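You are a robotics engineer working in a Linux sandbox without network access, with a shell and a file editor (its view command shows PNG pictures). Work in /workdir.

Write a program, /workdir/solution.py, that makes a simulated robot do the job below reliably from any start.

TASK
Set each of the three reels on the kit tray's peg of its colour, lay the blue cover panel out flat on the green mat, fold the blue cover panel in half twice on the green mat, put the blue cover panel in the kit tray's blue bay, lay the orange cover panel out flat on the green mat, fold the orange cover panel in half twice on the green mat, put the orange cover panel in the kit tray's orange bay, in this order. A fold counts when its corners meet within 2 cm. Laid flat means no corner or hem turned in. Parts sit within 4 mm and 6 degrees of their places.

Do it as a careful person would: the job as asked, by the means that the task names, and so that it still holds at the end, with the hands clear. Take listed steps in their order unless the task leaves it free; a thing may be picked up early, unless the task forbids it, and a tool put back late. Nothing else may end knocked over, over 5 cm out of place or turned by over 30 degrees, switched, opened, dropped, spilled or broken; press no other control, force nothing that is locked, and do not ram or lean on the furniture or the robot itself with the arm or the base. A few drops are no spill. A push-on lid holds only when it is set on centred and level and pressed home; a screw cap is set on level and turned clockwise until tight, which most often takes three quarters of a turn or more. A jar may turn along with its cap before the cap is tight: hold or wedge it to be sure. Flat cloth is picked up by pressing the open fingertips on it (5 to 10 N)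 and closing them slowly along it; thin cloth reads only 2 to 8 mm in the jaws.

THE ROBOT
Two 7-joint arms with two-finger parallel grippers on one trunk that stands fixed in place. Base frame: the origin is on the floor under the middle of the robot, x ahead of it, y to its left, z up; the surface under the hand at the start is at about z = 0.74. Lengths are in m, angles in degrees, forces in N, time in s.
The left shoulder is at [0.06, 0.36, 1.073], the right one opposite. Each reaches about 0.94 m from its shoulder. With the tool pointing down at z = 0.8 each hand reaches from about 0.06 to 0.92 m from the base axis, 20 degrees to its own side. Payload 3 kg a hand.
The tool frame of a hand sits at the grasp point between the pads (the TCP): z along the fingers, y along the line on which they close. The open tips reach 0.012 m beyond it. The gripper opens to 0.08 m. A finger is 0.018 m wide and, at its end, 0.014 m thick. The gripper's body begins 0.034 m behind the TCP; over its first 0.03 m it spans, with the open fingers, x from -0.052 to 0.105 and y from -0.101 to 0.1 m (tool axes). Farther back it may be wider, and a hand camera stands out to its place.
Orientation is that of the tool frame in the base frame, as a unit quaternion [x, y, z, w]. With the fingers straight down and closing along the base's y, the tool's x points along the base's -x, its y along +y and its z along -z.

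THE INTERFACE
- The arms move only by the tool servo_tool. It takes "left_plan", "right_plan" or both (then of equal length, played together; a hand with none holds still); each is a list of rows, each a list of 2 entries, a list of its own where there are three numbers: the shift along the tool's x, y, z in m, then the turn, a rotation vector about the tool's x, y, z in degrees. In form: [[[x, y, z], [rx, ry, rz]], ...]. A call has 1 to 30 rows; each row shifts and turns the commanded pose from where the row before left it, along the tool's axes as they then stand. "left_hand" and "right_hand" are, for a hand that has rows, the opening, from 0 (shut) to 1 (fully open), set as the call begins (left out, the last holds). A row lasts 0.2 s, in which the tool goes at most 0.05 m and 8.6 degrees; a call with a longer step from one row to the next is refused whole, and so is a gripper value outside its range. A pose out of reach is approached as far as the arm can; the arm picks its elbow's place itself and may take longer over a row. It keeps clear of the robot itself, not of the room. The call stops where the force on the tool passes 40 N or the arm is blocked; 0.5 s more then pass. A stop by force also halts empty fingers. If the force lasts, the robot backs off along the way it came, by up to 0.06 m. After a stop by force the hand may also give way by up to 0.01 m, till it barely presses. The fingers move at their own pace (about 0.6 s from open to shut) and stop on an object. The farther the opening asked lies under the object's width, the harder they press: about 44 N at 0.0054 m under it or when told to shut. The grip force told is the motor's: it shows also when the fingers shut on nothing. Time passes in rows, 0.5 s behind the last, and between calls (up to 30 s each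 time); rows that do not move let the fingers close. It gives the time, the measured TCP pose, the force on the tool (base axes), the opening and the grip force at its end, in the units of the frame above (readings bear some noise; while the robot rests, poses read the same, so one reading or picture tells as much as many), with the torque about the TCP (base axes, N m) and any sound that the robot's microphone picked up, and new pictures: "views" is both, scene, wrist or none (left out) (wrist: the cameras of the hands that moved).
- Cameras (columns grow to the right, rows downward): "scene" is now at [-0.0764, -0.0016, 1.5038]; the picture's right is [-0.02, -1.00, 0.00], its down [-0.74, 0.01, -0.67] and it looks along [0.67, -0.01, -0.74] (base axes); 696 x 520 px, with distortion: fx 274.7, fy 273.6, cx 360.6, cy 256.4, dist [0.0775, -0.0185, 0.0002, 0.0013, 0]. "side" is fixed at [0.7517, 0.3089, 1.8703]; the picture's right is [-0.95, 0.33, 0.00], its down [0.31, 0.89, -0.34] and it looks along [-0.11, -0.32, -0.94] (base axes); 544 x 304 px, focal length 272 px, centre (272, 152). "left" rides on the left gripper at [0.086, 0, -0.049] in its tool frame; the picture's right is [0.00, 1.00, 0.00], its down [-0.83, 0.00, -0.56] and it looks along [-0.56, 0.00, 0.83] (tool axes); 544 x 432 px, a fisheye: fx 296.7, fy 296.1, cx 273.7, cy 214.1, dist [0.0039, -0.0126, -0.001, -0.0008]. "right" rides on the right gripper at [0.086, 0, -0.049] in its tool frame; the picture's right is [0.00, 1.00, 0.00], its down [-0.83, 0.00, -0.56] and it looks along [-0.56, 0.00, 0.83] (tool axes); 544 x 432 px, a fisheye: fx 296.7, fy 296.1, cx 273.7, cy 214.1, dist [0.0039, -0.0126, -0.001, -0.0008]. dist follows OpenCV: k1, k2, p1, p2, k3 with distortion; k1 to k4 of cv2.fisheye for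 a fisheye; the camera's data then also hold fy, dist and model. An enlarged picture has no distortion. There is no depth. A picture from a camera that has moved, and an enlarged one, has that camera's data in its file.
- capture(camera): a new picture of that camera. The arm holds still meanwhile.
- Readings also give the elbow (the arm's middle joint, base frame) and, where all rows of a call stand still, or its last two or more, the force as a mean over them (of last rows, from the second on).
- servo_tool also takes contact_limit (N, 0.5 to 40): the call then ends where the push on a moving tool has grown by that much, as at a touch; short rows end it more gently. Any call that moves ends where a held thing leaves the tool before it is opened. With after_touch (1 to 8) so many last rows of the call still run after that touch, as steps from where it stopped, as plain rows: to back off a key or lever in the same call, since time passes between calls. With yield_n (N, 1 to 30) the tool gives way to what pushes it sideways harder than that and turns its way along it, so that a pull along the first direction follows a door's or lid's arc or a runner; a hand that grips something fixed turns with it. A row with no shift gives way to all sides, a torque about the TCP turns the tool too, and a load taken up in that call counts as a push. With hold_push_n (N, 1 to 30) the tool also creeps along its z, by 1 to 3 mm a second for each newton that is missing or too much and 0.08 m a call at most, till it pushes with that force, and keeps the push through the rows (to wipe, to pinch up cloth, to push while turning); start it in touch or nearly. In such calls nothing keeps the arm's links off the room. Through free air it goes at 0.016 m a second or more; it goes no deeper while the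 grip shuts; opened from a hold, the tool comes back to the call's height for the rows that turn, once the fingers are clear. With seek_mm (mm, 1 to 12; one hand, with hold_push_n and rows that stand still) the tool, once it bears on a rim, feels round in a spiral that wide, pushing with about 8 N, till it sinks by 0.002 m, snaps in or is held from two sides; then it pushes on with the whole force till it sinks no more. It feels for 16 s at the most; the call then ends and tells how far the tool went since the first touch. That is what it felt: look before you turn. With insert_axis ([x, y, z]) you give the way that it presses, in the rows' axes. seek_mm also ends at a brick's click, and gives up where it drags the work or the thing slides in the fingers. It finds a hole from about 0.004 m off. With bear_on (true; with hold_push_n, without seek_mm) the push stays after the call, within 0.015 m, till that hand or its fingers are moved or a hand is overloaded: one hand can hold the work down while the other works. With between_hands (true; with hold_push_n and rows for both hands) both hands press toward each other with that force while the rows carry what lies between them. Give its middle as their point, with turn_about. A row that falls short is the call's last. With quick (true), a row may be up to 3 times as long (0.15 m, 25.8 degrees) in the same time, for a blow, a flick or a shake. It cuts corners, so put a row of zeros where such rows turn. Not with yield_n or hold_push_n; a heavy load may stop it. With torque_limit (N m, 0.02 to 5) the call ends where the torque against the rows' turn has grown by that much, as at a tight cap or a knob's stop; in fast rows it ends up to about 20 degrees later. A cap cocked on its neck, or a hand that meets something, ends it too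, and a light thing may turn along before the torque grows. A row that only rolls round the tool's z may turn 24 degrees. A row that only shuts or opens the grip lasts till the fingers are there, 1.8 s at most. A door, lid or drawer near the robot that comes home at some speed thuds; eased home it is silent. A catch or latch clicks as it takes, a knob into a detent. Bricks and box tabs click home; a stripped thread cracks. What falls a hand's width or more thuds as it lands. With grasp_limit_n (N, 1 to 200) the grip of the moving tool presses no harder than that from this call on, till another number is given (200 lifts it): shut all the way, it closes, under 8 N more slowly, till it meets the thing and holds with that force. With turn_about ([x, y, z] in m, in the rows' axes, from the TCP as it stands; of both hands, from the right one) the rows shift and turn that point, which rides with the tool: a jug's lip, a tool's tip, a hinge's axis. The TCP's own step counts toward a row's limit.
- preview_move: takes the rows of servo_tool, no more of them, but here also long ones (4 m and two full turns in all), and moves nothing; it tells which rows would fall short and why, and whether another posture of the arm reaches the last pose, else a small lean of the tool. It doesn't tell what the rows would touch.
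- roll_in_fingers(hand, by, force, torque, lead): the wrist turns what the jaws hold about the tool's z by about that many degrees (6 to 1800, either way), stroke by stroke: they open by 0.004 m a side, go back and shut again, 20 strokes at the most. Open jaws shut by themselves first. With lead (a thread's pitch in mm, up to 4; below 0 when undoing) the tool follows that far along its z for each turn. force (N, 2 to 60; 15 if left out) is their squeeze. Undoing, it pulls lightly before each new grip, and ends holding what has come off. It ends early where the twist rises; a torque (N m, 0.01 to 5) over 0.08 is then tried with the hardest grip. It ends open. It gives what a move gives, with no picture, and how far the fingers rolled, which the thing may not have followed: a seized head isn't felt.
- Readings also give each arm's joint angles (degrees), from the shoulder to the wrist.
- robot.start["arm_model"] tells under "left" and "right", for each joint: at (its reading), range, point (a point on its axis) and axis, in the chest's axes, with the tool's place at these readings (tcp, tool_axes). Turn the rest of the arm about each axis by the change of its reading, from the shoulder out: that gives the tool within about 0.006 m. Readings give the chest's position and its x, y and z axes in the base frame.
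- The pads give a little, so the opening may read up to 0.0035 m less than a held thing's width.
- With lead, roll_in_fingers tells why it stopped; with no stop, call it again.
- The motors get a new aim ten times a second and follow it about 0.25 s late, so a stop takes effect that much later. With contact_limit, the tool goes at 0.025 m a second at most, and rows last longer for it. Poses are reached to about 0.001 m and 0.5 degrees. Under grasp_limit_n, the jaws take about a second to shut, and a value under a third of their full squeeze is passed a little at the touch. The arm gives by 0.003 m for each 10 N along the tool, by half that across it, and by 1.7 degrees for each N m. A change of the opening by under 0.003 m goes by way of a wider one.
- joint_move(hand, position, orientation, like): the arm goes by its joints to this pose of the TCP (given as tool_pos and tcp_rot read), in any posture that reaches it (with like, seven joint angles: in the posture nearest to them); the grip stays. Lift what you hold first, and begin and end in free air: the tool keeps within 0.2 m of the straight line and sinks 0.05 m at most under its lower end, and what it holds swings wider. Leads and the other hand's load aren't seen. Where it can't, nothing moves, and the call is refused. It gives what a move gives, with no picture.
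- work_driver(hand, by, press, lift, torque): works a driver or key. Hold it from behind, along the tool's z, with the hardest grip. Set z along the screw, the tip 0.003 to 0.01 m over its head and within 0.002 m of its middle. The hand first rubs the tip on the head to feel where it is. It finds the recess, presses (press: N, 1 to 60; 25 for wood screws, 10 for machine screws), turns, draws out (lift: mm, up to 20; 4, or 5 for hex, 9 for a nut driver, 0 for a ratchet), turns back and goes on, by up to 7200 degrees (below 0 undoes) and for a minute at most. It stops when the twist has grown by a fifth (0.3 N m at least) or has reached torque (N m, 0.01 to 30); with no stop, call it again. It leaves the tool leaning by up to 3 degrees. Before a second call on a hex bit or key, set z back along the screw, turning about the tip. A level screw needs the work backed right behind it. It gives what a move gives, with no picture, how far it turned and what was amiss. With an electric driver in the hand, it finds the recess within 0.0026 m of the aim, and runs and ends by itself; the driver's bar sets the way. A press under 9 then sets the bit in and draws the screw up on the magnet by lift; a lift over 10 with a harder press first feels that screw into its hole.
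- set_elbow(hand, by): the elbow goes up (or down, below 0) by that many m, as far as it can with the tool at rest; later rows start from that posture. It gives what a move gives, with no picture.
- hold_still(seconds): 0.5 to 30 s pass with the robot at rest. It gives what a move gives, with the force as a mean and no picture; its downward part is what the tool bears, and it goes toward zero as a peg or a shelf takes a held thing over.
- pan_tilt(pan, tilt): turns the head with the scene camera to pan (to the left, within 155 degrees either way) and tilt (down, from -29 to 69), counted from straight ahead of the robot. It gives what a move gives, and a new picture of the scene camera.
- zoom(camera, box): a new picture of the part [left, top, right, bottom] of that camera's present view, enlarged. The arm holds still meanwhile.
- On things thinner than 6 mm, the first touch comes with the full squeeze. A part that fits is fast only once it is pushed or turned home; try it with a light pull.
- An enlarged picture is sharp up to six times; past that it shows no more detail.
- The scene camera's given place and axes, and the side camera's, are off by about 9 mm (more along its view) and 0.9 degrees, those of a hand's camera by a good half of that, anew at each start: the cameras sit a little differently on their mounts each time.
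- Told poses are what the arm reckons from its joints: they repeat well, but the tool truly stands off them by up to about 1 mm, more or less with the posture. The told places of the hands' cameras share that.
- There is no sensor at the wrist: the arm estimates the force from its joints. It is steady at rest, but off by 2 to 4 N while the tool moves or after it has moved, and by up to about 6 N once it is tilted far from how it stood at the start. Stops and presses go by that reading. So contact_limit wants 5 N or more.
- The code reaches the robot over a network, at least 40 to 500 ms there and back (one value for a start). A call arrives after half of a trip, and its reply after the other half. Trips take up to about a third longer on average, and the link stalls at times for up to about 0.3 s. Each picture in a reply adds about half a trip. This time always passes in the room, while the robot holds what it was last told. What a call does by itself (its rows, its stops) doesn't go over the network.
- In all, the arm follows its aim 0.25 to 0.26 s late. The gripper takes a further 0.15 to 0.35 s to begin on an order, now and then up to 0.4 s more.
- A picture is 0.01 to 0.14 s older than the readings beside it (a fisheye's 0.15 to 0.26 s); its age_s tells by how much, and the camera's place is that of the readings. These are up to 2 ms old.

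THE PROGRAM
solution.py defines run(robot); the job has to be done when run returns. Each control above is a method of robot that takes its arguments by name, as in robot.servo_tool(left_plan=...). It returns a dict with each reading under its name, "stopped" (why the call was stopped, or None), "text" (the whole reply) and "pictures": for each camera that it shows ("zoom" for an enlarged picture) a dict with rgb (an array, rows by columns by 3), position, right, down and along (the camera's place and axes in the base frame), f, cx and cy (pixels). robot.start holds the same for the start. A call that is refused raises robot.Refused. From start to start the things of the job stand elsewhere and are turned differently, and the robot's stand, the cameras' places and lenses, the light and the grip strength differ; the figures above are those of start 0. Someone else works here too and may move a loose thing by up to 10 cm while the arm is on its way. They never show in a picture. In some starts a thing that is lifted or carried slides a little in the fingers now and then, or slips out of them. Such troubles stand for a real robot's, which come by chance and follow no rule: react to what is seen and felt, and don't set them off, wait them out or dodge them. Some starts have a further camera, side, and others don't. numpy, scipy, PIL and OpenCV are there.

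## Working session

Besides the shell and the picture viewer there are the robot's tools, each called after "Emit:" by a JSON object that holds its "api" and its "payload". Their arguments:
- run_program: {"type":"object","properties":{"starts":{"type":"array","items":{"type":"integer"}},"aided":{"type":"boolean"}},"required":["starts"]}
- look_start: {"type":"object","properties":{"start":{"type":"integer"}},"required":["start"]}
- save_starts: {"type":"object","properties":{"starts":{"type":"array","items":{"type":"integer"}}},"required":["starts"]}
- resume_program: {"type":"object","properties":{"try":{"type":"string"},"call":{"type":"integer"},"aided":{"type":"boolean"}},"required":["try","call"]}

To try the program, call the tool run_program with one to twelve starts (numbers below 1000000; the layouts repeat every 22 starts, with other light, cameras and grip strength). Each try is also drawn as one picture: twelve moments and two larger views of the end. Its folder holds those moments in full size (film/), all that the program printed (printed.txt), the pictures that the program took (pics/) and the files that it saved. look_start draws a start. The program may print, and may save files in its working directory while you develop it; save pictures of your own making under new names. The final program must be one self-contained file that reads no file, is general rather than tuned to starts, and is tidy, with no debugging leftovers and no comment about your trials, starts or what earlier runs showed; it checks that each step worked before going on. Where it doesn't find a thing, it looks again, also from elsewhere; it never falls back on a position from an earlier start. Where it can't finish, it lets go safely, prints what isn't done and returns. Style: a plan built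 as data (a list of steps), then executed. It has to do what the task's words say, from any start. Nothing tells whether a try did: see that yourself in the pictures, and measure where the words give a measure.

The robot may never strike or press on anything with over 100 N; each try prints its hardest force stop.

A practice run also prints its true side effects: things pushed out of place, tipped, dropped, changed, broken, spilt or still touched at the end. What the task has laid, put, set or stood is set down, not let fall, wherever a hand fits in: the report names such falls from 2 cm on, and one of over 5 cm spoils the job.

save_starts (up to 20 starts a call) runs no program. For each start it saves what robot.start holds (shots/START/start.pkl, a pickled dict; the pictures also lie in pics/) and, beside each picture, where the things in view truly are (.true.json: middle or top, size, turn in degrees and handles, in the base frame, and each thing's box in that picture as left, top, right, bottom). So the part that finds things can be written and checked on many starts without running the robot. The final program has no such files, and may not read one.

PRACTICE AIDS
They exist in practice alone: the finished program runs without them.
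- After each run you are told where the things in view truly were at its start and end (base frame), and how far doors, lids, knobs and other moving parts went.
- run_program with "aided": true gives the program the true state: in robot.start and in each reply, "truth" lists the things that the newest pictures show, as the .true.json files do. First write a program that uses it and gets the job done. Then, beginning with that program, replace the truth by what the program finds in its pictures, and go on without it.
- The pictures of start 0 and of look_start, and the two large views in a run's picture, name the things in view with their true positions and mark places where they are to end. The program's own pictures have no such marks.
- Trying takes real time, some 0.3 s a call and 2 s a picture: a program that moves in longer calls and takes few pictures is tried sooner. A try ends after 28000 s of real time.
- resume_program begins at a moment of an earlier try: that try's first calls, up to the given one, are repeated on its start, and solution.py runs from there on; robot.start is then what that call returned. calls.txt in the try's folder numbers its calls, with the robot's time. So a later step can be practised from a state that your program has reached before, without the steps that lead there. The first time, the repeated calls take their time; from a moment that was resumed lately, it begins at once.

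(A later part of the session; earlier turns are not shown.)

```bash
cd /workdir && cat src/c_find.py src/d_bench.py src/e_reels.py
```

```text
class Tray:
    """The tray's pose. Its x runs along the pegs, its y from the blue bay to the orange one."""

    def __init__(self, middle, yaw):
        self.middle, self.yaw = np.asarray(middle, float), yaw

    def place(self, points):
        return self.middle + turned(points, self.yaw)

    def local(self, xy):
        return turned(np.asarray(xy) - self.middle, -self.yaw)

    def peg(self, colour):
        return self.place((PEG_AT[colour], 0))

    def corners(self):
        return self.place(TRAY_HALF * SQUARE)

    def walls(self):
        corners = self.corners()
        return np.concatenate([np.linspace(a, b, 20, endpoint=False) for a, b in zip(corners, np.roll(corners, 1, 0))])

    def apart(self, other):
        return np.linalg.norm(self.corners() - other.corners(), axis=1).max()

    def gap(self, xy):
        """How far outside the tray's walls a point is."""
        return (np.abs(self.local(xy)) - TRAY_HALF).max(-1)


def bay_marks(view, low, high, rise, grain):
    """The thin blue and orange lines that a view shows, as masks of a chart of the bays' floor."""
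    chart = Chart(view, low, high, BAY_Z + rise, grain)
    masks = {colour: chart.mask(colour) for colour in BAY_AT}
    return chart, {colour: mask & ~cv2.dilate(chart.opened(mask, 0.016), chart.disc(0.008)) for colour, mask in masks.items()}


def search_tray(view, low, high):
    """A rough pose: where the two coloured frames on the bays' floor match best."""
    chart, masks = bay_marks(view, low, high, 0, 0.002)
    masks = {colour: cv2.resize(mask.astype(np.float32), None, fx=1 / 3, fy=1 / 3, interpolation=cv2.INTER_AREA)
             for colour, mask in masks.items()}
    best = (-1, None)
    for yaw in range(0, 360, 3):
        match = 0
        for colour, mask in masks.items():
            frame = np.zeros((81, 81), np.float32)
            corners = turned(BAY_MARK_HALF * SQUARE + (0, BAY_AT[colour]), yaw) / 0.006 + 40
            cv2.polylines(frame, [np.int32(np.round(corners))], True, 1)
            match = match + np.sqrt(np.abs(cv2.filter2D(mask, -1, cv2.blur(frame, (2, 2)), borderType=cv2.BORDER_CONSTANT)))
        _, most, _, spot = cv2.minMaxLoc(match)
        if most > best[0]:
            best = most, Tray(chart.low + 0.006 * np.array(spot), yaw)
    return best[1]


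def fit_tray(view, near, rise):
    """The exact pose close to a rough one, or None if the frames are not there."""
    chart, masks = bay_marks(view, near.middle - 0.24, near.middle + 0.24, rise, 0.001)
    xy = np.concatenate([chart.xy[mask > 0][::5] for mask in masks.values()])
    bays = np.concatenate([np.tile((0, BAY_AT[colour]), (len(chart.xy[mask > 0][::5]), 1)) for colour, mask in masks.items()])
    beyond = lambda guess: np.abs(Tray(guess[:2], guess[2]).local(xy) - bays) - BAY_MARK_HALF
    guess = np.array([*near.middle, near.yaw])
    for band in (0.02, 0.008, 0.005):
        close = np.abs(beyond(guess).max(1)) < band
        sides = beyond(guess)[close].argmax(1)
        if min(np.sum(sides == 0), np.sum(sides == 1)) < 120:
            return None
        guess = least_squares(lambda g: beyond(g)[close].max(1), guess, loss='soft_l1', f_scale=0.003, x_scale=[1, 1, 400]).x
    off = np.abs(beyond(guess).max(1))
    return Tray(guess[:2], guess[2]) if np.sum(off < 0.005) > 0.85 * np.sum(off < 0.015) else None


def reel_shows(view, colour, xy, foot):
    """Whether an upright reel's white top and, unless seen from right above, its coloured side are at that place."""
    radius, height = REELS[colour]
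    top = view.colours(at_height(xy + ring(0.66 * radius, 24)[None], foot + height))
    white = top.min(-1)
    if white.min() < 0.55 * np.percentile(top.max(-1), 75) or white.min() < 45:
        return False
    sight = view.place - (*xy, foot + height)
    if np.hypot(*sight[:2]) < 0.55 * sight[2]:
        return True
    facing = xy + np.array([0.92 * radius * towards(heading(sight) + a) for a in (-25, 0, 25)])
    side = view.colours(np.stack([at_height(facing, foot + share * height) for share in (0.3, 0.45, 0.6)]))
    return tinted(side, colour).mean() > 0.65


def find_reel(view, colour, low, high, foot):
    """The middle of an upright reel, by the dark bore in its white top, or None."""
    chart = Chart(view, np.asarray(low) - 0.02, np.asarray(high) + 0.02, foot + REELS[colour][1], 0.001)
    white = cv2.GaussianBlur(chart.rgb.min(-1), (0, 0), 1.5)
    around = np.min([np.roll(white, np.int32(np.round(step)), (0, 1)) for step in ring(11)], 0)
    depth = ((around - white) / (around + 20))[20:-20, 20:-20]
    peaks = np.argwhere((depth > 0.2) & (depth == cv2.dilate(depth, chart.disc(0.02))))
    for row, column in sorted(peaks + 20, key=lambda p: -depth[p[0] - 20, p[1] - 20]):
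        patch = np.s_[row - 9:row + 10, column - 9:column + 10]
        dark = np.clip(0.7 * around[row, column] + 0.3 * white[row, column] - white[patch], 0, None) * chart.disc(0.018)
        xy = np.average(chart.xy[patch].reshape(-1, 2), 0, np.minimum(dark, 0.5 * dark.max()).ravel())
        if reel_shows(view, colour, xy, foot):
            return xy
    return None


class Sheet:
    """The outline of a panel, flat or folded, taken as a four-cornered thing turned about as hinted."""

    def __init__(self, rim, hint=0.0):
        self.rim = rim
        self.area = cv2.contourArea(np.float32(rim))
        yaw = wrap(cv2.minAreaRect(np.float32(rim))[2], hint, 90)
        self.corners = rim[np.argmax(turned(rim, -yaw) @ SQUARE.T, 0)]
        self.middle = self.corners.mean(0)
        self.yaw = heading(self.corners[[1, 2]].sum(0) - self.corners[[0, 3]].sum(0))
        self.size = np.ptp(self.local(rim), axis=0)

    def local(self, xy):
        return turned(np.asarray(xy) - self.middle, -self.yaw)

    def inside(self, xy):
        """How far within the outline a point is."""
        return cv2.pointPolygonTest(np.float32(self.rim), tuple(map(float, xy)), True)

    def edge(self, start, direction):
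        """Where a line from a point within leaves the outline."""
        local = turned(self.rim - start, -direction)
        return start + local[np.abs(local[:, 1]) < 0.004, 0].max() * towards(direction)

    def is_flat(self):
        """Spread to its full size, with all four corners out."""
        diagonals = np.linalg.norm(self.corners[:2] - self.corners[2:], axis=1)
        return (self.area > 0.965 * PANEL.prod() and diagonals.sum() > 2 * length(PANEL) - 0.014
                and self.size.prod() < 1.2 * PANEL.prod())


def find_sheet(view, colour, low, high, hint=0.0, z=MAT_Z + LAYER):
    """The largest patch of that colour, or None if it is too small to be a panel."""
    chart = Chart(view, low, high, z, 0.001)
    mask = chart.closed(chart.mask(colour), 0.004)
    rims = chart.outlines(mask & cv2.dilate(chart.opened(mask, 0.014), chart.disc(0.010)))
    return Sheet(rims[0], hint) if rims and cv2.contourArea(np.float32(rims[0])) > 0.008 else None


class Bench:
    """The robot at the table, and what it knows of the things there."""

    def __init__(self, robot):
        self.arms = Arms(robot)
        self.eyes = Eyes(self.arms)
        self.mat = self.table = self.tray = self.tray_home = None
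        self.reels = {}  # colour: where it stands on the table
        self.mounted = set()
        self.cloth = None  # the outline of the panel in work, as last seen
        self.picked = {}  # hand: the pose in which it took what it holds
        self.looks = 0

    def find_mat(self):
        if self.looks:
            self.eyes.wide = self.arms.call('pan_tilt', pan=8 * (-1) ** self.looks, tilt=48)['pictures']['scene']
        self.looks += 1
        self.mat = self.eyes.calibrate(rise=0.03 * (self.looks - 1))
        self.table = self.mat + TABLE_FROM_MAT
        self.arms.middle = self.mat[1]

    def on_mat(self, xy):
        """How far within the mat's edge a point is."""
        return (MAT_HALF - np.abs(np.asarray(xy)[..., :2] - self.mat)).min(-1)

    def floor(self, xy):
        return MAT_Z if self.on_mat(xy) > 0 else TABLE_Z

    def rise(self, tray):
        """By how much the mat lifts the tray."""
        return (MAT_Z - TABLE_Z) * min(1.0, 3 * np.mean(self.on_mat(tray.walls()) > 0))

    def overview(self):
        """Looks over the whole table and finds the tray."""
        self.arms.park()
        view = self.eyes.head(*self.table)
        if not (self.track_tray(view, 0.3) if self.tray else None):
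            self.tray = search_tray(view, *self.table)
            if not self.track_tray(view, 0.3):
                raise Trouble('the tray is not to be seen')
        return view

    def track_tray(self, view, within=0.04):
        """Renews the tray's pose: by its two thread reels once they are on, as panels will hide the frames."""
        rise, tray = self.rise(self.tray), None
        if {'blue', 'orange'} <= self.mounted:
            blue, orange = (find_reel(view, colour, self.tray.peg(colour) - within, self.tray.peg(colour) + within, STRIP_Z + rise)
                            for colour in ('blue', 'orange'))
            if blue is not None and orange is not None and abs(length(orange - blue) - 2 * PEG_AT['orange']) < 0.008:
                tray = Tray((blue + orange) / 2, heading(orange - blue))
        tray = tray or fit_tray(view, self.tray, rise)
        self.tray = tray or self.tray
        return tray is not None

    def obstacles(self, without=None, tray=None):
        """The highest points of what stands on the table, and the room's wall at its right end."""
        tray = tray or self.tray
        points = [at_height(tray.walls(), STRIP_Z + 0.002),
                  at_height(np.linspace(self.table[0], (self.table[1, 0], self.table[0, 1]), 24) - (0, 0.015), 0.9)]
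        for colour, (radius, height) in REELS.items():
            points.append(at_height(tray.peg(colour) + ring(radius if colour in self.mounted else 0.004), PEG_Z + 0.008))
            if colour in self.reels and colour != without:
                points.append(at_height(self.reels[colour] + ring(radius), MAT_Z + height))
        return np.concatenate(points)

    def let_go(self, hands, jaws=0.08, z=0.86):
        self.arms.wait(hands, 1, jaws=jaws)
        self.picked = {hand: q for hand, q in self.picked.items() if hand not in hands}
        self.arms.lift(hands, z)

    def recover(self):
        """After trouble: sets down what is still held where it was taken, and clears the hands."""
        held = {hand: q for hand, q in self.picked.items() if self.arms.width(hand) > 0.0008}
        if held:
            heights = {hand: max(self.arms.at(hand)[2] - q[2], 0.006) for hand, q in held.items()}
            self.arms.glide({hand: [raised(q, heights[hand]), raised(q, 0.012)] for hand, q in held.items()}, step=0.025)
            self.arms.glide({hand: [raised(q, 0.001)] for hand, q in held.items()}, contact_limit=6)
        for hand in HANDS:
            if hand in self.picked or self.arms.at(hand)[2] < 0.85:
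                self.let_go([hand], jaws=self.arms.width(hand) + 0.02)


def spot_reels(bench):
    """Looks the table over for the reels that are not on their pegs yet."""
    view = bench.overview()
    bench.reels = {}
    for colour in REELS.keys() - bench.mounted:
        xy = find_reel(view, colour, *bench.table, TABLE_Z + 0.001)
        if xy is not None:
            bench.reels[colour] = xy


def grip_depth(colour):
    return 0.16 * REELS[colour][1]


def take_reel(bench, hand, colour, grip):
    """Hovers, finds the reel anew with the hand's camera and shuts the jaws round its top."""
    arms, (radius, height) = bench.arms, REELS[colour]
    back = -attitude(grip).apply((0, 0, 1))[:2]
    arms.alone(hand, raised(grip, 0.105, 0.08 * back), jaws=0.08)
    xy = find_reel(bench.eyes.camera(hand), colour, grip[:2] - 0.025, grip[:2] + 0.025, bench.floor(grip))
    if xy is None:
        raise Trouble(f'the {colour} reel is no longer where it was')
    grip = pose(xy, *grip[2:])
    arms.go(hand, raised(grip, 0.032, 0.02 * back))
    if arms.feel(hand, grip):
        raise Trouble(f'the hand met something on its way to the {colour} reel')
    arms.wait([hand], 3, jaws=0, grasp_limit_n=200)
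    if abs(arms.width(hand) - 2 * radius) > 0.005:
        raise Trouble(f'the jaws missed the {colour} reel')
    bench.picked[hand] = arms.at(hand)
    return arms.at(hand)


def free_spot(bench, colour, fits):
    """A place for a reel, clear of everything else, near where it is now and within the right hand's easy reach."""
    view = bench.eyes.head(*bench.table)
    chart = Chart(view, *bench.table, MAT_Z, 0.01)
    cloth = cv2.dilate(chart.opened(chart.mask('blue') | chart.mask('orange'), 0.08), chart.disc(0.10))
    things = bench.obstacles(without=colour)[:, :2]
    spots = chart.xy[6:-6, 6:-6][cloth[6:-6, 6:-6] == 0]
    for xy in sorted(spots, key=lambda xy: length(xy - bench.reels[colour]) + 10 * max(0, reach('right', xy) - REACH + 0.02)):
        if (0.4 < reach('right', xy) < reach('right', bench.reels[colour]) - 0.02 and abs(bench.on_mat(xy)) > 0.032
                and bench.tray.gap(xy) > 0 and np.linalg.norm(things - xy, axis=1).min() > 0.07 and fits(xy)):
            return xy
    raise Trouble('there is no free place on the table')


def fetch_reel(bench, colour):
    """Brings a far reel nearer, with the fingers stretched out toward it."""
    arms, xy, height = bench.arms, bench.reels[colour], REELS[colour][1]
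    hand = 'right' if reach('right', xy) < max(0.86, reach('left', xy)) else 'left'
    out = heading(xy - SHOULDER[hand])
    pitch = float(np.interp(reach(hand, xy), [REACH, 0.83, 0.87], [10, 25, 38]))
    things = bench.obstacles(without=colour)
    grip = max((pose(xy, bench.floor(xy) + height - 0.011, out + 180 + aside, pitch) for aside in (0, -12, 12, -24, 24)),
               key=lambda q: min(clearance(q, things), 0.012) - (twist(hand, q) > 150))
    spot = free_spot(bench, colour, lambda to: reach(hand, to) < max(REACH, reach(hand, xy) - 0.01)
                     and clearance(pose(to, *grip[2:]), things) > 0.008)
    grip = take_reel(bench, hand, colour, grip)
    down = pose(spot, grip[2] + bench.floor(spot) - bench.floor(grip), *grip[3:])
    direct = all(np.linalg.norm(things[:, :2] - q[:2], axis=1).min() > 0.06 and clearance(raised(q, 0.012), things) > 0.01
                 for q in np.linspace(grip, down, 12))
    over = 0.015 if direct else 0.09
    arms.go(hand, raised(grip, over, -0.015 * towards(out)), raised(down, over), raised(down, 0.012), step=0.03)
    arms.feel(hand, raised(down, -0.001))
    bench.let_go([hand])
    bench.reels[colour] = spot


def mount_reel(bench, colour):
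    """Takes an upright reel from above and lowers it over its peg."""
    arms, xy, height = bench.arms, bench.reels[colour], REELS[colour][1]
    below = height - grip_depth(colour)
    yaw = wrap(bench.tray.yaw, easy_yaw('right', bench.tray.middle), 180)
    things = bench.obstacles(without=colour)
    grip = max((pose(xy, bench.floor(xy) + below, easy_yaw('right', xy) + turn) for turn in range(-135, 136, 15)),
               key=lambda q: min(clearance(q, things), 0.02) - 1e-5 * abs(q[3] - yaw))
    grip = take_reel(bench, 'right', colour, grip)
    above = lambda gap: pose(bench.tray.peg(colour), PEG_Z + below + gap, yaw)
    arms.go('right', pose(grip, PEG_Z + below + 0.035, grip[3]), above(0.06), step=0.035)
    if not bench.track_tray(bench.eyes.camera('right')):
        raise Trouble('the tray is no longer where it was')
    arms.go('right', above(0.018))
    seated = above(STRIP_Z - PEG_Z - 0.004)
    for spiral in (6, 10, None):
        arms.feel('right', pose(arms.at('right'), *seated[2:]))
        if arms.at('right')[2] < seated[2] + 0.024:
            break
        if not spiral:
            arms.go('right', above(0.04))
            raise Trouble(f'the {colour} reel does not go over its peg')
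        arms.wait(['right'], 3, hold_push_n=8, seek_mm=spiral)
    bench.let_go(['right'], z=0.90)
    view = bench.eyes.camera('right')
    bench.track_tray(view)
    if not reel_shows(view, colour, bench.tray.peg(colour), STRIP_Z + bench.rise(bench.tray)):
        raise Trouble(f'the {colour} reel does not sit on its peg')
    bench.mounted.add(colour)
    del bench.reels[colour]


def set_reel(bench):
    """Sets the nearest of the loose reels on its peg."""
    spot_reels(bench)
    if not bench.reels:
        raise Trouble('no reel is to be seen on the table')
    colour = min(bench.reels, key=lambda c: reach('right', bench.reels[c]))
    while reach('right', bench.reels[colour]) > REACH:
        fetch_reel(bench, colour)
    mount_reel(bench, colour)
```

```bash
cd /workdir && cat src/f_tray.py src/g_cloth.py src/z_plan.py
```

```text
class Hold:
    """A hand at an edge of the cloth, steered by the tip of the finger that comes from outside."""

    def __init__(self, edge, inward, yaw, pitch, floor=MAT_Z):
        self.edge, self.inward, self.yaw, self.pitch, self.floor = edge, inward, yaw, pitch, floor

    def pose(self, along, up, lean=0.0, jaws=0.0, aside=0.0):
        side = np.sign(towards(self.yaw + 90) @ towards(self.inward))
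        z = self.floor + up + tip_height(self.pitch) - TIP * math.cos(math.radians(self.pitch))
        q = pose(self.edge + turned((along, aside), self.inward), z, self.yaw, self.pitch, -side * lean)
        q[:3] += attitude(q).apply((0, side * jaws / 2, -TIP))
        return q


class Trail:
    """A way for the right hand to draw a hanging panel along a bay till it lies there."""

    def __init__(self, bench, tray, colour, back, facing, pitch, shift):
        away = tray.yaw + 90 * np.sign(BAY_AT[colour])
        self.out, self.yaw, self.pitch = tray.yaw + back, away + facing, pitch
        self.shift = shift * towards(away)
        end = tray.place((0, BAY_AT[colour])) + self.shift + (HANGING - 0.088) * towards(self.out)
        at = Hold(end, self.out + 180, self.yaw, pitch, BAY_Z + bench.rise(tray)).pose
        self.way = [at(HANGING + 0.03, HANGING + 0.03), at(HANGING, HANGING + 0.008), at(HANGING - 0.04, HANGING - 0.02),
                    at(0.03, 0.04), at(0, 0.008)]
        self.leave = [at(-0.004, 0.012), at(-0.012, 0.03)]


def best_trail(bench, tray, colour, packet, crease, margin=0.0):
    """The easiest way into a bay for a panel that lies at that place, with its crease facing that way; or None."""
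    things = bench.obstacles(tray=tray)
    things = things[things[:, 2] > 0.78]
    best = (np.inf, None)
    for back, (facing, pitch, shift) in itertools.product((0, 180), ((180, 0, 0), (180, 15, 0), (0, 20, 0), (0, 12, 0.012), (0, 0, 0.026))):
        trail = Trail(bench, tray, colour, back, facing, pitch, shift)
        pick = pose(packet + 0.085 * towards(crease), 0, trail.yaw + crease - trail.out, pitch)
        poses = [trail.way[0], *trail.way[-2:], trail.leave[-1]]
        twists = [twist('right', q) for q in (pick, *poses)]
        cost = max(0, max(twists) - 100) / 50 + abs(pitch) / 50 + shift / 0.04 + abs(wrap(crease - trail.out)) / 300
        if (cost < best[0] and max(twists) < 152 and all(0.29 + margin < stretch('right', q) < REACH + 0.012 - margin for q in poses)
                and min(clearance(q, things) for q in poses) > 0.006 and min(clearance(q, things[:24]) for q in poses) > margin):
            best = cost, trail
    return best[1]


def tray_suits(bench, tray, margin):
    """Whether the tray, standing so, leaves the mat to the panels and the hand room at both bays."""
    return ((np.abs(tray.walls() - bench.mat) - PANEL / 2).max(1).min() > margin
            and all(best_trail(bench, tray, colour, bench.mat - (0.07, 0), -90, margin / 2) for colour in BAY_AT))


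def shift_tray(bench, goal):
    """Takes the tray by the wall that leads, lifts that side a little and draws the tray to the goal."""
    arms, start = bench.arms, bench.tray
    turn = wrap(goal.yaw - start.yaw)
    stages = [Tray(start.middle + s * (goal.middle - start.middle), start.yaw + s * turn) for s in np.linspace(0, 1, 7)]
    holds = [((0, side * (TRAY_HALF[1] - 0.0015)), 90 * side) for side in (1, -1)]
    holds += [((side * (TRAY_HALF[0] - 0.0015), y), 90 - 90 * side) for side in (1, -1) for y in (-0.115, 0.115)]
    z = STRIP_Z - 0.003
    way = lambda spot, yaw: [pose(tray.place(spot), z, tray.yaw + yaw) for tray in stages]

    def cost(spot, out, yaw):
        poses = way(spot, yaw)
        tall = [bench.obstacles(tray=tray) for tray in stages]
        cramped = any(reach('right', q) > REACH or reach('right', q) < 0.3 or twist('right', q) > 145
                      or clearance(q, things[things[:, 2] > 0.78]) < 0.008 for q, things in zip(poses, tall))
        lead = unit(poses[-1][:2] - poses[0][:2] + 1e-6) @ unit(poses[3][:2] - stages[3].middle)
        return 10 * cramped - lead + twist('right', poses[3]) / 1000

    spot, out, yaw = min(((spot, out, out + half) for spot, out in holds for half in (90, -90)), key=lambda hold: cost(*hold))
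    arms.alone('right', raised(way(spot, yaw)[0], 0.16), jaws=0.026)
    if bench.track_tray(bench.eyes.camera('right')):
        stages[0] = bench.tray
    poses = way(spot, yaw)
    outside = 0.004 * towards(start.yaw + out)
    arms.go('right', raised(poses[0], 0.025, outside))
    if arms.feel('right', raised(poses[0], 0, outside)):
        raise Trouble("the hand met something at the tray's wall")
    arms.go('right', poses[0], rest=2, jaws=0, grasp_limit_n=200)
    if not 0.0008 < arms.width('right') < 0.007:
        raise Trouble("the jaws missed the tray's wall")
    stopped = arms.glide({'right': [raised(q, 0.007) for q in poses]}, step=0.015, turn=4)
    arms.glide({'right': [pose(arms.at('right'), z, arms.at('right')[3])]}, step=0.005)
    bench.let_go(['right'], jaws=0.016)
    bench.tray = start if stopped else goal
    bench.overview()


def clear_mat(bench):
    """If the tray is in the way, moves it by as little as will do."""
    bench.overview()
    for _ in range(3):
        if tray_suits(bench, bench.tray, 0.012):
            return
        bench.tray_home = bench.tray_home or bench.tray
        moves = itertools.product(np.arange(-0.1, 0.21, 0.02), np.arange(-0.3, 0.05, 0.01), range(-96, 97, 8))
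        goals = sorted((Tray(bench.tray.middle + (x, y), bench.tray.yaw + turn) for x, y, turn in moves), key=bench.tray.apart)
        on_table = lambda tray: np.all((tray.corners() > bench.table[0] + 0.015) & (tray.corners() < bench.table[1]))
        goal = next((tray for tray in goals if on_table(tray) and tray_suits(bench, tray, 0.035)), None)
        if goal:
            shift_tray(bench, goal)
    if not tray_suits(bench, bench.tray, 0.0):
        raise Trouble('the tray is still in the way')


def return_tray(bench):
    if bench.tray_home:
        bench.overview()
        for _ in range(3):
            if bench.tray.apart(bench.tray_home) > 0.025:
                shift_tray(bench, bench.tray_home)
        if bench.tray.apart(bench.tray_home) > 0.045:
            raise Trouble('the tray is not back in its place')


def see_panel(bench, colour, whole_table=True, hint=0.0):
    """The panel's outline by the head camera: anywhere left of the tray, or more exactly on the mat."""
    low, high = (bench.mat - (0.25, 0.24), bench.table[1]) if whole_table else (bench.mat - 0.22, bench.mat + 0.22)
    sheet = find_sheet(bench.eyes.head(low, high), colour, low, high, hint)
    if sheet is None:
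        raise Trouble(f'the {colour} panel is not to be seen')
    return sheet


def see_from_above(bench, colour, xy, hint):
    """The outline of a folded panel, free of the error that its thickness causes in a slanting view."""
    yaw = wrap(hint + 90, easy_yaw('right', xy), 180)
    xy = SHOULDER['right'] + unit(xy - SHOULDER['right']) * min(reach('right', xy), 0.7)
    sheet = find_sheet(bench.eyes.above('right', xy, 0.28, yaw), colour, xy - 0.24, xy + 0.24, hint, MAT_Z + 0.003)
    if sheet is None:
        raise Trouble(f'the {colour} panel is not to be seen')
    return sheet


def sink(arms, depths, rows):
    return arms.play({hand: np.linspace(arms.at(hand), raised(arms.at(hand), -depth), rows + 1) for hand, depth in depths.items()}, rest=2)


def press(arms, touches, jaws, force):
    """Sets the open fingertips down in the poses where they just touch, and loads them with that force."""
    arms.move({hand: [raised(q, 0.05), raised(q, 0.02)] for hand, q in touches.items()}, jaws=jaws)
    for _ in range(3):
        arms.move({hand: [raised(q, 0.007), raised(q, 0.002)] for hand, q in touches.items()})
        stopped = sink(arms, {hand: arms.at(hand)[2] - q[2] + force * GIVE for hand, q in touches.items()}, 5)
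        for _ in range(2):
            if not stopped and any(abs(arms.push(hand) - force) > 2.8 for hand in touches):
                stopped = sink(arms, {hand: np.clip((force - arms.push(hand)) * GIVE, -0.001, 0.002) for hand in touches}, 2)
        if not stopped:
            return
    raise Trouble('the fingertips do not come to rest on the cloth')


def slide(bench, sheet, goal, turn, beyond=0.0):
    """Presses two fingertips on a flat panel, as far ahead as can be, and draws it along. Tells whether there was a way."""
    arms, shift, things = bench.arms, goal - sheet.middle, bench.obstacles()
    ahead = heading(shift)
    follow = lambda xy: np.array([sheet.middle + s * shift + turned(xy - sheet.middle, s * turn) for s in np.linspace(0, 1, 9)])
    options = []
    for x, y, yaw in itertools.product(np.arange(-0.15, 0.151, 0.01), np.arange(-0.15, 0.151, 0.01), (0, 90)):
        spot = sheet.middle + turned((x, y), sheet.yaw)
        off = turned(spot - sheet.middle, -ahead) - (min(0.17, 2 * length(shift)), 0)
        options.append((length(off * (1, 2)) + 0.03 * abs(towards(sheet.yaw + yaw + 90) @ towards(ahead)), spot, sheet.yaw + yaw))
    best = (np.inf, None, None)
    for cost, spot, yaw in sorted(options, key=lambda option: option[0]):
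        if cost > best[0]:
            break
        tips = [spot + side * 0.047 * towards(yaw + 90) for side in (1, -1)]
        tracks = np.concatenate([follow(tip) for tip in tips])
        level = bench.on_mat(tracks)
        if (level.min() < 0.011 and level.max() > -0.011 or tracks[:, 0].min() < max(beyond, bench.table[0, 0] + 0.02)
                or min(map(sheet.inside, tips)) < 0.015):
            continue
        for hand, half in itertools.product(HANDS, (0, 180)):
            way = [pose(xy, bench.floor(tips[0]) + TIP + LAYER, yaw + half + turn * i / 8) for i, xy in enumerate(follow(spot))]
            reaches = [reach(hand, q) for q in way]
            outward = level.min() > 0 and reaches[-1] > reaches[0]
            extra = max(0, 0.56 - min(reaches)) * (3 if outward else 0.3) + twist(hand, way[4]) / 1e4
            if (cost + extra < best[0] and max(reaches) < REACH and max(twist(hand, q) for q in way) < 140
                    and min(clearance(q, things) for q in way) > 0.008):
                best = cost + extra, hand, way
    _, hand, way = best
    if hand is None:
        return False
    arms.alone(hand, pose(way[0], 0.86, way[0][3]), jaws=0.08)
    press(arms, {hand: way[0]}, 0.08, 6)
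    arms.glide({hand: [pose(way[-1], arms.at(hand)[2], way[-1][3])]}, step=0.012, turn=3, hold_push_n=7)
    arms.park([hand])
    return True


def bring(bench, sheet, goal, beyond=0.0):
    """Slides the panel to that place, square to the mat, or as much of the way as the hands can."""
    turn = wrap(-sheet.yaw + 90 * (sheet.size[0] > sheet.size[1]), 0, 180)
    if not any(slide(bench, sheet, sheet.middle + share * (goal - sheet.middle), share * turn, beyond) for share in (1, 0.7, 0.4)):
        raise Trouble('there is no way to slide the panel')


def pinch(bench, touches, jaws=0.055, force=8):
    """Gathers a pleat of one layer between the fingertips."""
    arms = bench.arms
    press(arms, touches, jaws, force)
    bench.picked.update(touches)
    arms.wait(touches, 1, jaws=0, grasp_limit_n=1.5 * force)
    arms.wait(touches, 2, jaws=0, grasp_limit_n=200)
    if not all(0.0008 < arms.width(hand) < 0.016 for hand in touches):
        raise Trouble('the fingers did not get hold of the cloth')


def draw_onto_mat(bench, sheet):
    """Turns up the middle of the edge that lies along the mat, and draws the panel over the mat's rim by it."""
    arms = bench.arms
    edge = sheet.edge(sheet.middle, -90)
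    hand = 'right' if reach('right', edge) < REACH else 'left'
    hold = Hold(edge, sheet.yaw + 90, sheet.yaw, 0, TABLE_Z)
    peel(bench, {hand: hold}, PEEL_SINGLE, 0.044)
    end = Hold(bench.mat - (0, PANEL[1] / 2 + 0.006), 90, 0, 0)
    arms.go(hand, hold.pose(0.024, 0.016), hold.pose(-0.07, 0.016), step=0.01)
    arms.go(hand, end.pose(0.07, 0.015), end.pose(0.02, 0.006, 10), step=0.02)
    arms.wait([hand], 1, jaws=0.008)
    bench.picked.clear()
    arms.go(hand, end.pose(0.012, 0.010, 5), end.pose(-0.003, 0.02), step=0.008, jaws=0.035)
    arms.park()


def lay_flat(bench, colour):
    """Draws the panel from its place on the table onto the mat, till it lies there open and square."""
    arms, mat = bench.arms, bench.mat
    arms.park()
    for _ in range(3 * (colour == 'blue')):
        other = see_panel(bench, 'orange')
        if (other.rim - mat)[:, 0].min() > 0.125 and bench.on_mat(other.rim).max() < 0.005:
            break
        bring(bench, other, mat + (0.285, 0.39), beyond=mat[0] + 0.10)
    for _ in range(10):
        sheet = see_panel(bench, colour)
        x, y = sheet.middle - mat
        if bench.on_mat(sheet.rim).min() > -0.012:
            if not see_panel(bench, colour, whole_table=False).is_flat():
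                raise Trouble(f'the {colour} panel does not lie open')
            return
        if bench.on_mat(sheet.rim).max() < 0.006:
            if abs(x) < 0.03 and bench.on_mat(sheet.rim).max() < -0.016:
                draw_onto_mat(bench, sheet)
            else:
                bring(bench, sheet, mat + (0, 0.405))
        elif abs(x) < 0.05 and y < 0.335:
            bring(bench, sheet, mat)
        else:
            bring(bench, sheet, mat + (-0.015, min(y, 0.315)))
    raise Trouble(f'the {colour} panel does not come onto the mat')


def fold_once(bench, colour):
    """Lifts the panel by both ends of its middle line and lays it down doubled, the crease to the right."""
    arms, mat = bench.arms, bench.mat
    arms.park()
    sheet = see_panel(bench, colour, whole_table=False)
    if sheet.area < 0.93 * PANEL.prod():
        raise Trouble(f'the {colour} panel does not lie open')
    near, far = (sheet.edge(sheet.middle + shift * towards(sheet.yaw + 90), sheet.yaw + way) - TUNE['inset'] * towards(sheet.yaw + way)
                 for way, shift in zip((180, 0), TUNE['aim']))
    middle, half, line = (near + far) / 2, length(far - near) / 2, heading(far - near)
    far_hand = 'right' if reach('left', near) > 0.43 else 'left'

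    def hands(xy, z, yaw=0.0):
        ends = {hand: yaw + 180 * (hand != far_hand) for hand in HANDS}
        return {hand: pose(xy + half * towards(way), z, way + 180, -TUNE['pitch']) for hand, way in ends.items()}

    def both(*stages, **options):
        arms.move({hand: [stage[hand] for stage in stages] for hand in HANDS}, **options)

    arms.travel(hands(middle, 0.87, line), jaws=TUNE['jaws'])
    pinch(bench, hands(middle, MAT_Z + LAYER + tip_height(TUNE['pitch']), line), TUNE['jaws'])
    handy = np.clip(-0.03, mat[1] - 0.08, mat[1] + 0.10)
    end = np.array([bench.table[0, 0] - TUNE['over'] + TUNE['inset'] + half, handy - PANEL[1] / 4])
    both(hands(middle, 0.80, line), *(hands(end + (0, y), z) for y, z in
                                      ((0.07, 0.915), (0.21, 0.92), (0.17, 0.885), (0.04, 0.78), (0, 0.765))), step=0.025)
    bench.let_go(HANDS, jaws=0.06)
    arms.park()
    bench.cloth = see_from_above(bench, colour, end + (0, PANEL[1] / 4), 0)
    if not 0.45 < bench.cloth.area / PANEL.prod() < 0.56:
        raise Trouble('the first fold is poor')


def peel(bench, holds, way, jaws):
    """One finger of each hand pushes the edge up and over, with all its layers; then the other finger shuts on it."""
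    arms = bench.arms
    poses = lambda spot, gap: {hand: hold.pose(*spot, gap) for hand, hold in holds.items()}
    touches = poses(way[0], jaws)
    arms.park([hand for hand in HANDS if hand not in holds])
    arms.travel({hand: raised(q, 0.11, -0.05 * (len(holds) - 1) * towards(q[3])) for hand, q in touches.items()}, jaws=jaws)
    press(arms, touches, jaws, 4)
    sunk = {hand: arms.at(hand)[2] - q[2] for hand, q in touches.items()}
    for spot in way[1:]:
        arms.glide({hand: [raised(q, sunk[hand] * (spot[1] == 0))] for hand, q in poses(spot, jaws).items()}, step=0.004, turn=4)
    shut_on(bench, holds, way[-1], jaws)


def shut_on(bench, holds, spot, jaws):
    """The inner finger of each hand shuts on the outer one, which stays where it is."""
    arms = bench.arms
    poses = lambda gap: {hand: hold.pose(*spot, gap) for hand, hold in holds.items()}
    bench.picked.update(poses(0))
    for gap in jaws * np.array([0.75, 0.5, 0.25, 0]):
        arms.play({hand: [poses(gap + jaws / 4)[hand], q] for hand, q in poses(gap).items()}, rest=1, jaws=gap, grasp_limit_n=200)
    arms.wait(holds, 2, jaws=0)
    if not all(0.0008 < arms.width(hand) < 0.008 for hand in holds):
        raise Trouble('the fingers did not get hold of the cloth')


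def take_hem(bench, holds, overhangs):
    """One finger of each hand goes under the hem that hangs over the table's edge and lifts it into the jaws."""
    arms, lean, deep = bench.arms, TUNE['lean'], TUNE['deep']
    ways = {}
    for hand, hold in holds.items():
        touch = min(-0.004, (deep - 0.003) * math.tan(math.radians(lean)) - overhangs[hand])
        spots = [(touch - 0.016, 0.03), (touch - 0.016, -deep), (touch, -deep), (min(-0.004, touch + 0.005), -0.010),
                 (-0.003, -0.002), (0.002, 0.005), (0.005, 0.010)]
        ways[hand] = [hold.pose(*spot, lean, 0.08) for spot in spots]
    arms.travel({hand: raised(hold.pose(0.03, 0.12), 0, (0, 0.05 * SIDE[hand])) for hand, hold in holds.items()}, jaws=0.08)
    arms.move({hand: way[:2] for hand, way in ways.items()}, step=0.025, rest=1)
    arms.move({hand: way[2:] for hand, way in ways.items()}, step=0.005, rest=1)
    shut_on(bench, holds, (0.005, 0.010, lean), 0.08)


def fold_again(bench, colour):
    """Takes the doubled panel's near hem in both hands and lays it over onto the far one."""
    arms, sheet, rim = bench.arms, bench.cloth, bench.table[0, 0]
    far, near = sheet.corners[2:]
    ys = {'right': near[1] - 0.152, 'left': near[1] - 0.021}
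    holds = {hand: Hold(np.array([rim, y]), 0, -90 * SIDE[hand], -13, TABLE_Z) for hand, y in ys.items()}
    overhangs = {hand: rim - sheet.edge(np.array([rim + 0.05, y]), 180)[0] for hand, y in ys.items()}
    take_hem(bench, holds, overhangs)
    ends = {hand: sheet.edge(np.array([rim + 0.2, y]), 0)[0] - rim - TUNE['end'] for hand, y in ys.items()}
    aside = far[1] - near[1]

    def both(*stages, **options):
        arms.move({hand: [hold.pose(share * ends[hand] + along, up, lean, aside=aside * min(1, 1.3 * share)) for share, along, up, lean in stages]
                   for hand, hold in holds.items()}, rest=1, **options)

    for stages in ([(0, 0.030, 0.040, 15), (0, 0.082, 0.090, 5)], [(0.5, 0, 0.126, 0)], [(1, -0.078, 0.084, -5)], [(1, -0.025, 0.036, -12)],
                   [(1, -0.008, 0.017, -16), (1, 0, 0.010, -18)]):
        both(*stages, step=TUNE['step'])
    both((1, 0, 0.010, -18), jaws=0.008)
    both((1, 0.004, 0.014, -12), (1, 0.018, 0.027, -5), step=0.008, jaws=0.035)
    bench.picked.clear()
    both((1, 0.018, 0.06, 0), (0.5, 0, 0.13, 0))
    bench.cloth = see_from_above(bench, colour, far + turned((-0.07, -0.085), sheet.yaw), 0)
    if not 0.21 < bench.cloth.area / PANEL.prod() < 0.3:
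        raise Trouble('the second fold is poor')


def stow(bench, colour):
    """Takes the folded panel by its first crease and trails it into its bay."""
    arms = bench.arms
    bench.overview()
    packet = see_from_above(bench, colour, bench.cloth.middle, 0)
    trail = best_trail(bench, bench.tray, colour, packet.middle, packet.yaw - 90)
    if trail is None:
        raise Trouble(f'the hand has no room at the {colour} bay')
    turn = packet.yaw - 90 - trail.out
    middle = packet.middle + turned((packet.local(packet.rim)[:, 0].max() - packet.size[0] / 2, 0), packet.yaw)
    hold = Hold(packet.edge(middle + turned(trail.shift, turn), packet.yaw - 90), packet.yaw + 90, trail.yaw + turn, trail.pitch)
    peel(bench, {'right': hold}, PEEL_CREASE, 0.05)
    high = hold.pose(0.144, HANGING + 0.076, 0)
    arms.go('right', hold.pose(0.064, 0.046, 0), hold.pose(0.144, HANGING + 0.006, 0), high, step=0.025)
    arms.go('right', pose(trail.way[0], high[2], trail.yaw, trail.pitch), step=0.025)
    arms.go('right', *trail.way, step=0.018, rest=1)
    arms.wait(['right'], 1, jaws=0.01)
    bench.picked.clear()
    arms.go('right', *trail.leave, step=0.008, jaws=0.03)
    arms.lift(['right'], 0.86)
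    bench.cloth = see_from_above(bench, colour, bench.tray.place((0, BAY_AT[colour])), trail.out + 90)


def make_plan():
    """The job as a list of steps: what is to be done, by which function, with which arguments."""
    plan = [('find the mat', Bench.find_mat, ())]
    plan += [(f'set reel {number} of {len(REELS)} on its peg', set_reel, ()) for number in range(1, len(REELS) + 1)]
    plan += [('make room on the mat', clear_mat, ())]
    for colour in ('blue', 'orange'):
        plan += [(f'lay the {colour} panel out flat on the mat', lay_flat, (colour,)),
                 (f'fold the {colour} panel in half', fold_once, (colour,)),
                 (f'fold the {colour} panel in half again', fold_again, (colour,)),
                 (f'put the {colour} panel in its bay', stow, (colour,))]
    return plan + [('put the tray back', return_tray, ())]


def carry_out(bench, name, action, arguments, attempts=4):
    for _ in range(attempts):
        try:
            action(bench, *arguments)
            return True
        except Trouble as trouble:
            print(f'{name}: {trouble}')
            bench.recover()
    return False


def run(robot):
    bench = Bench(robot)
    plan = make_plan()
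    for number, step in enumerate(plan):
        if not carry_out(bench, *step):
            print('Not done:', '; '.join(name for name, _, _ in plan[number:]))
            break
    else:
        print('The job is done.')
    carry_out(bench, 'clear the hands', lambda b: b.arms.park(), (), 2)
```

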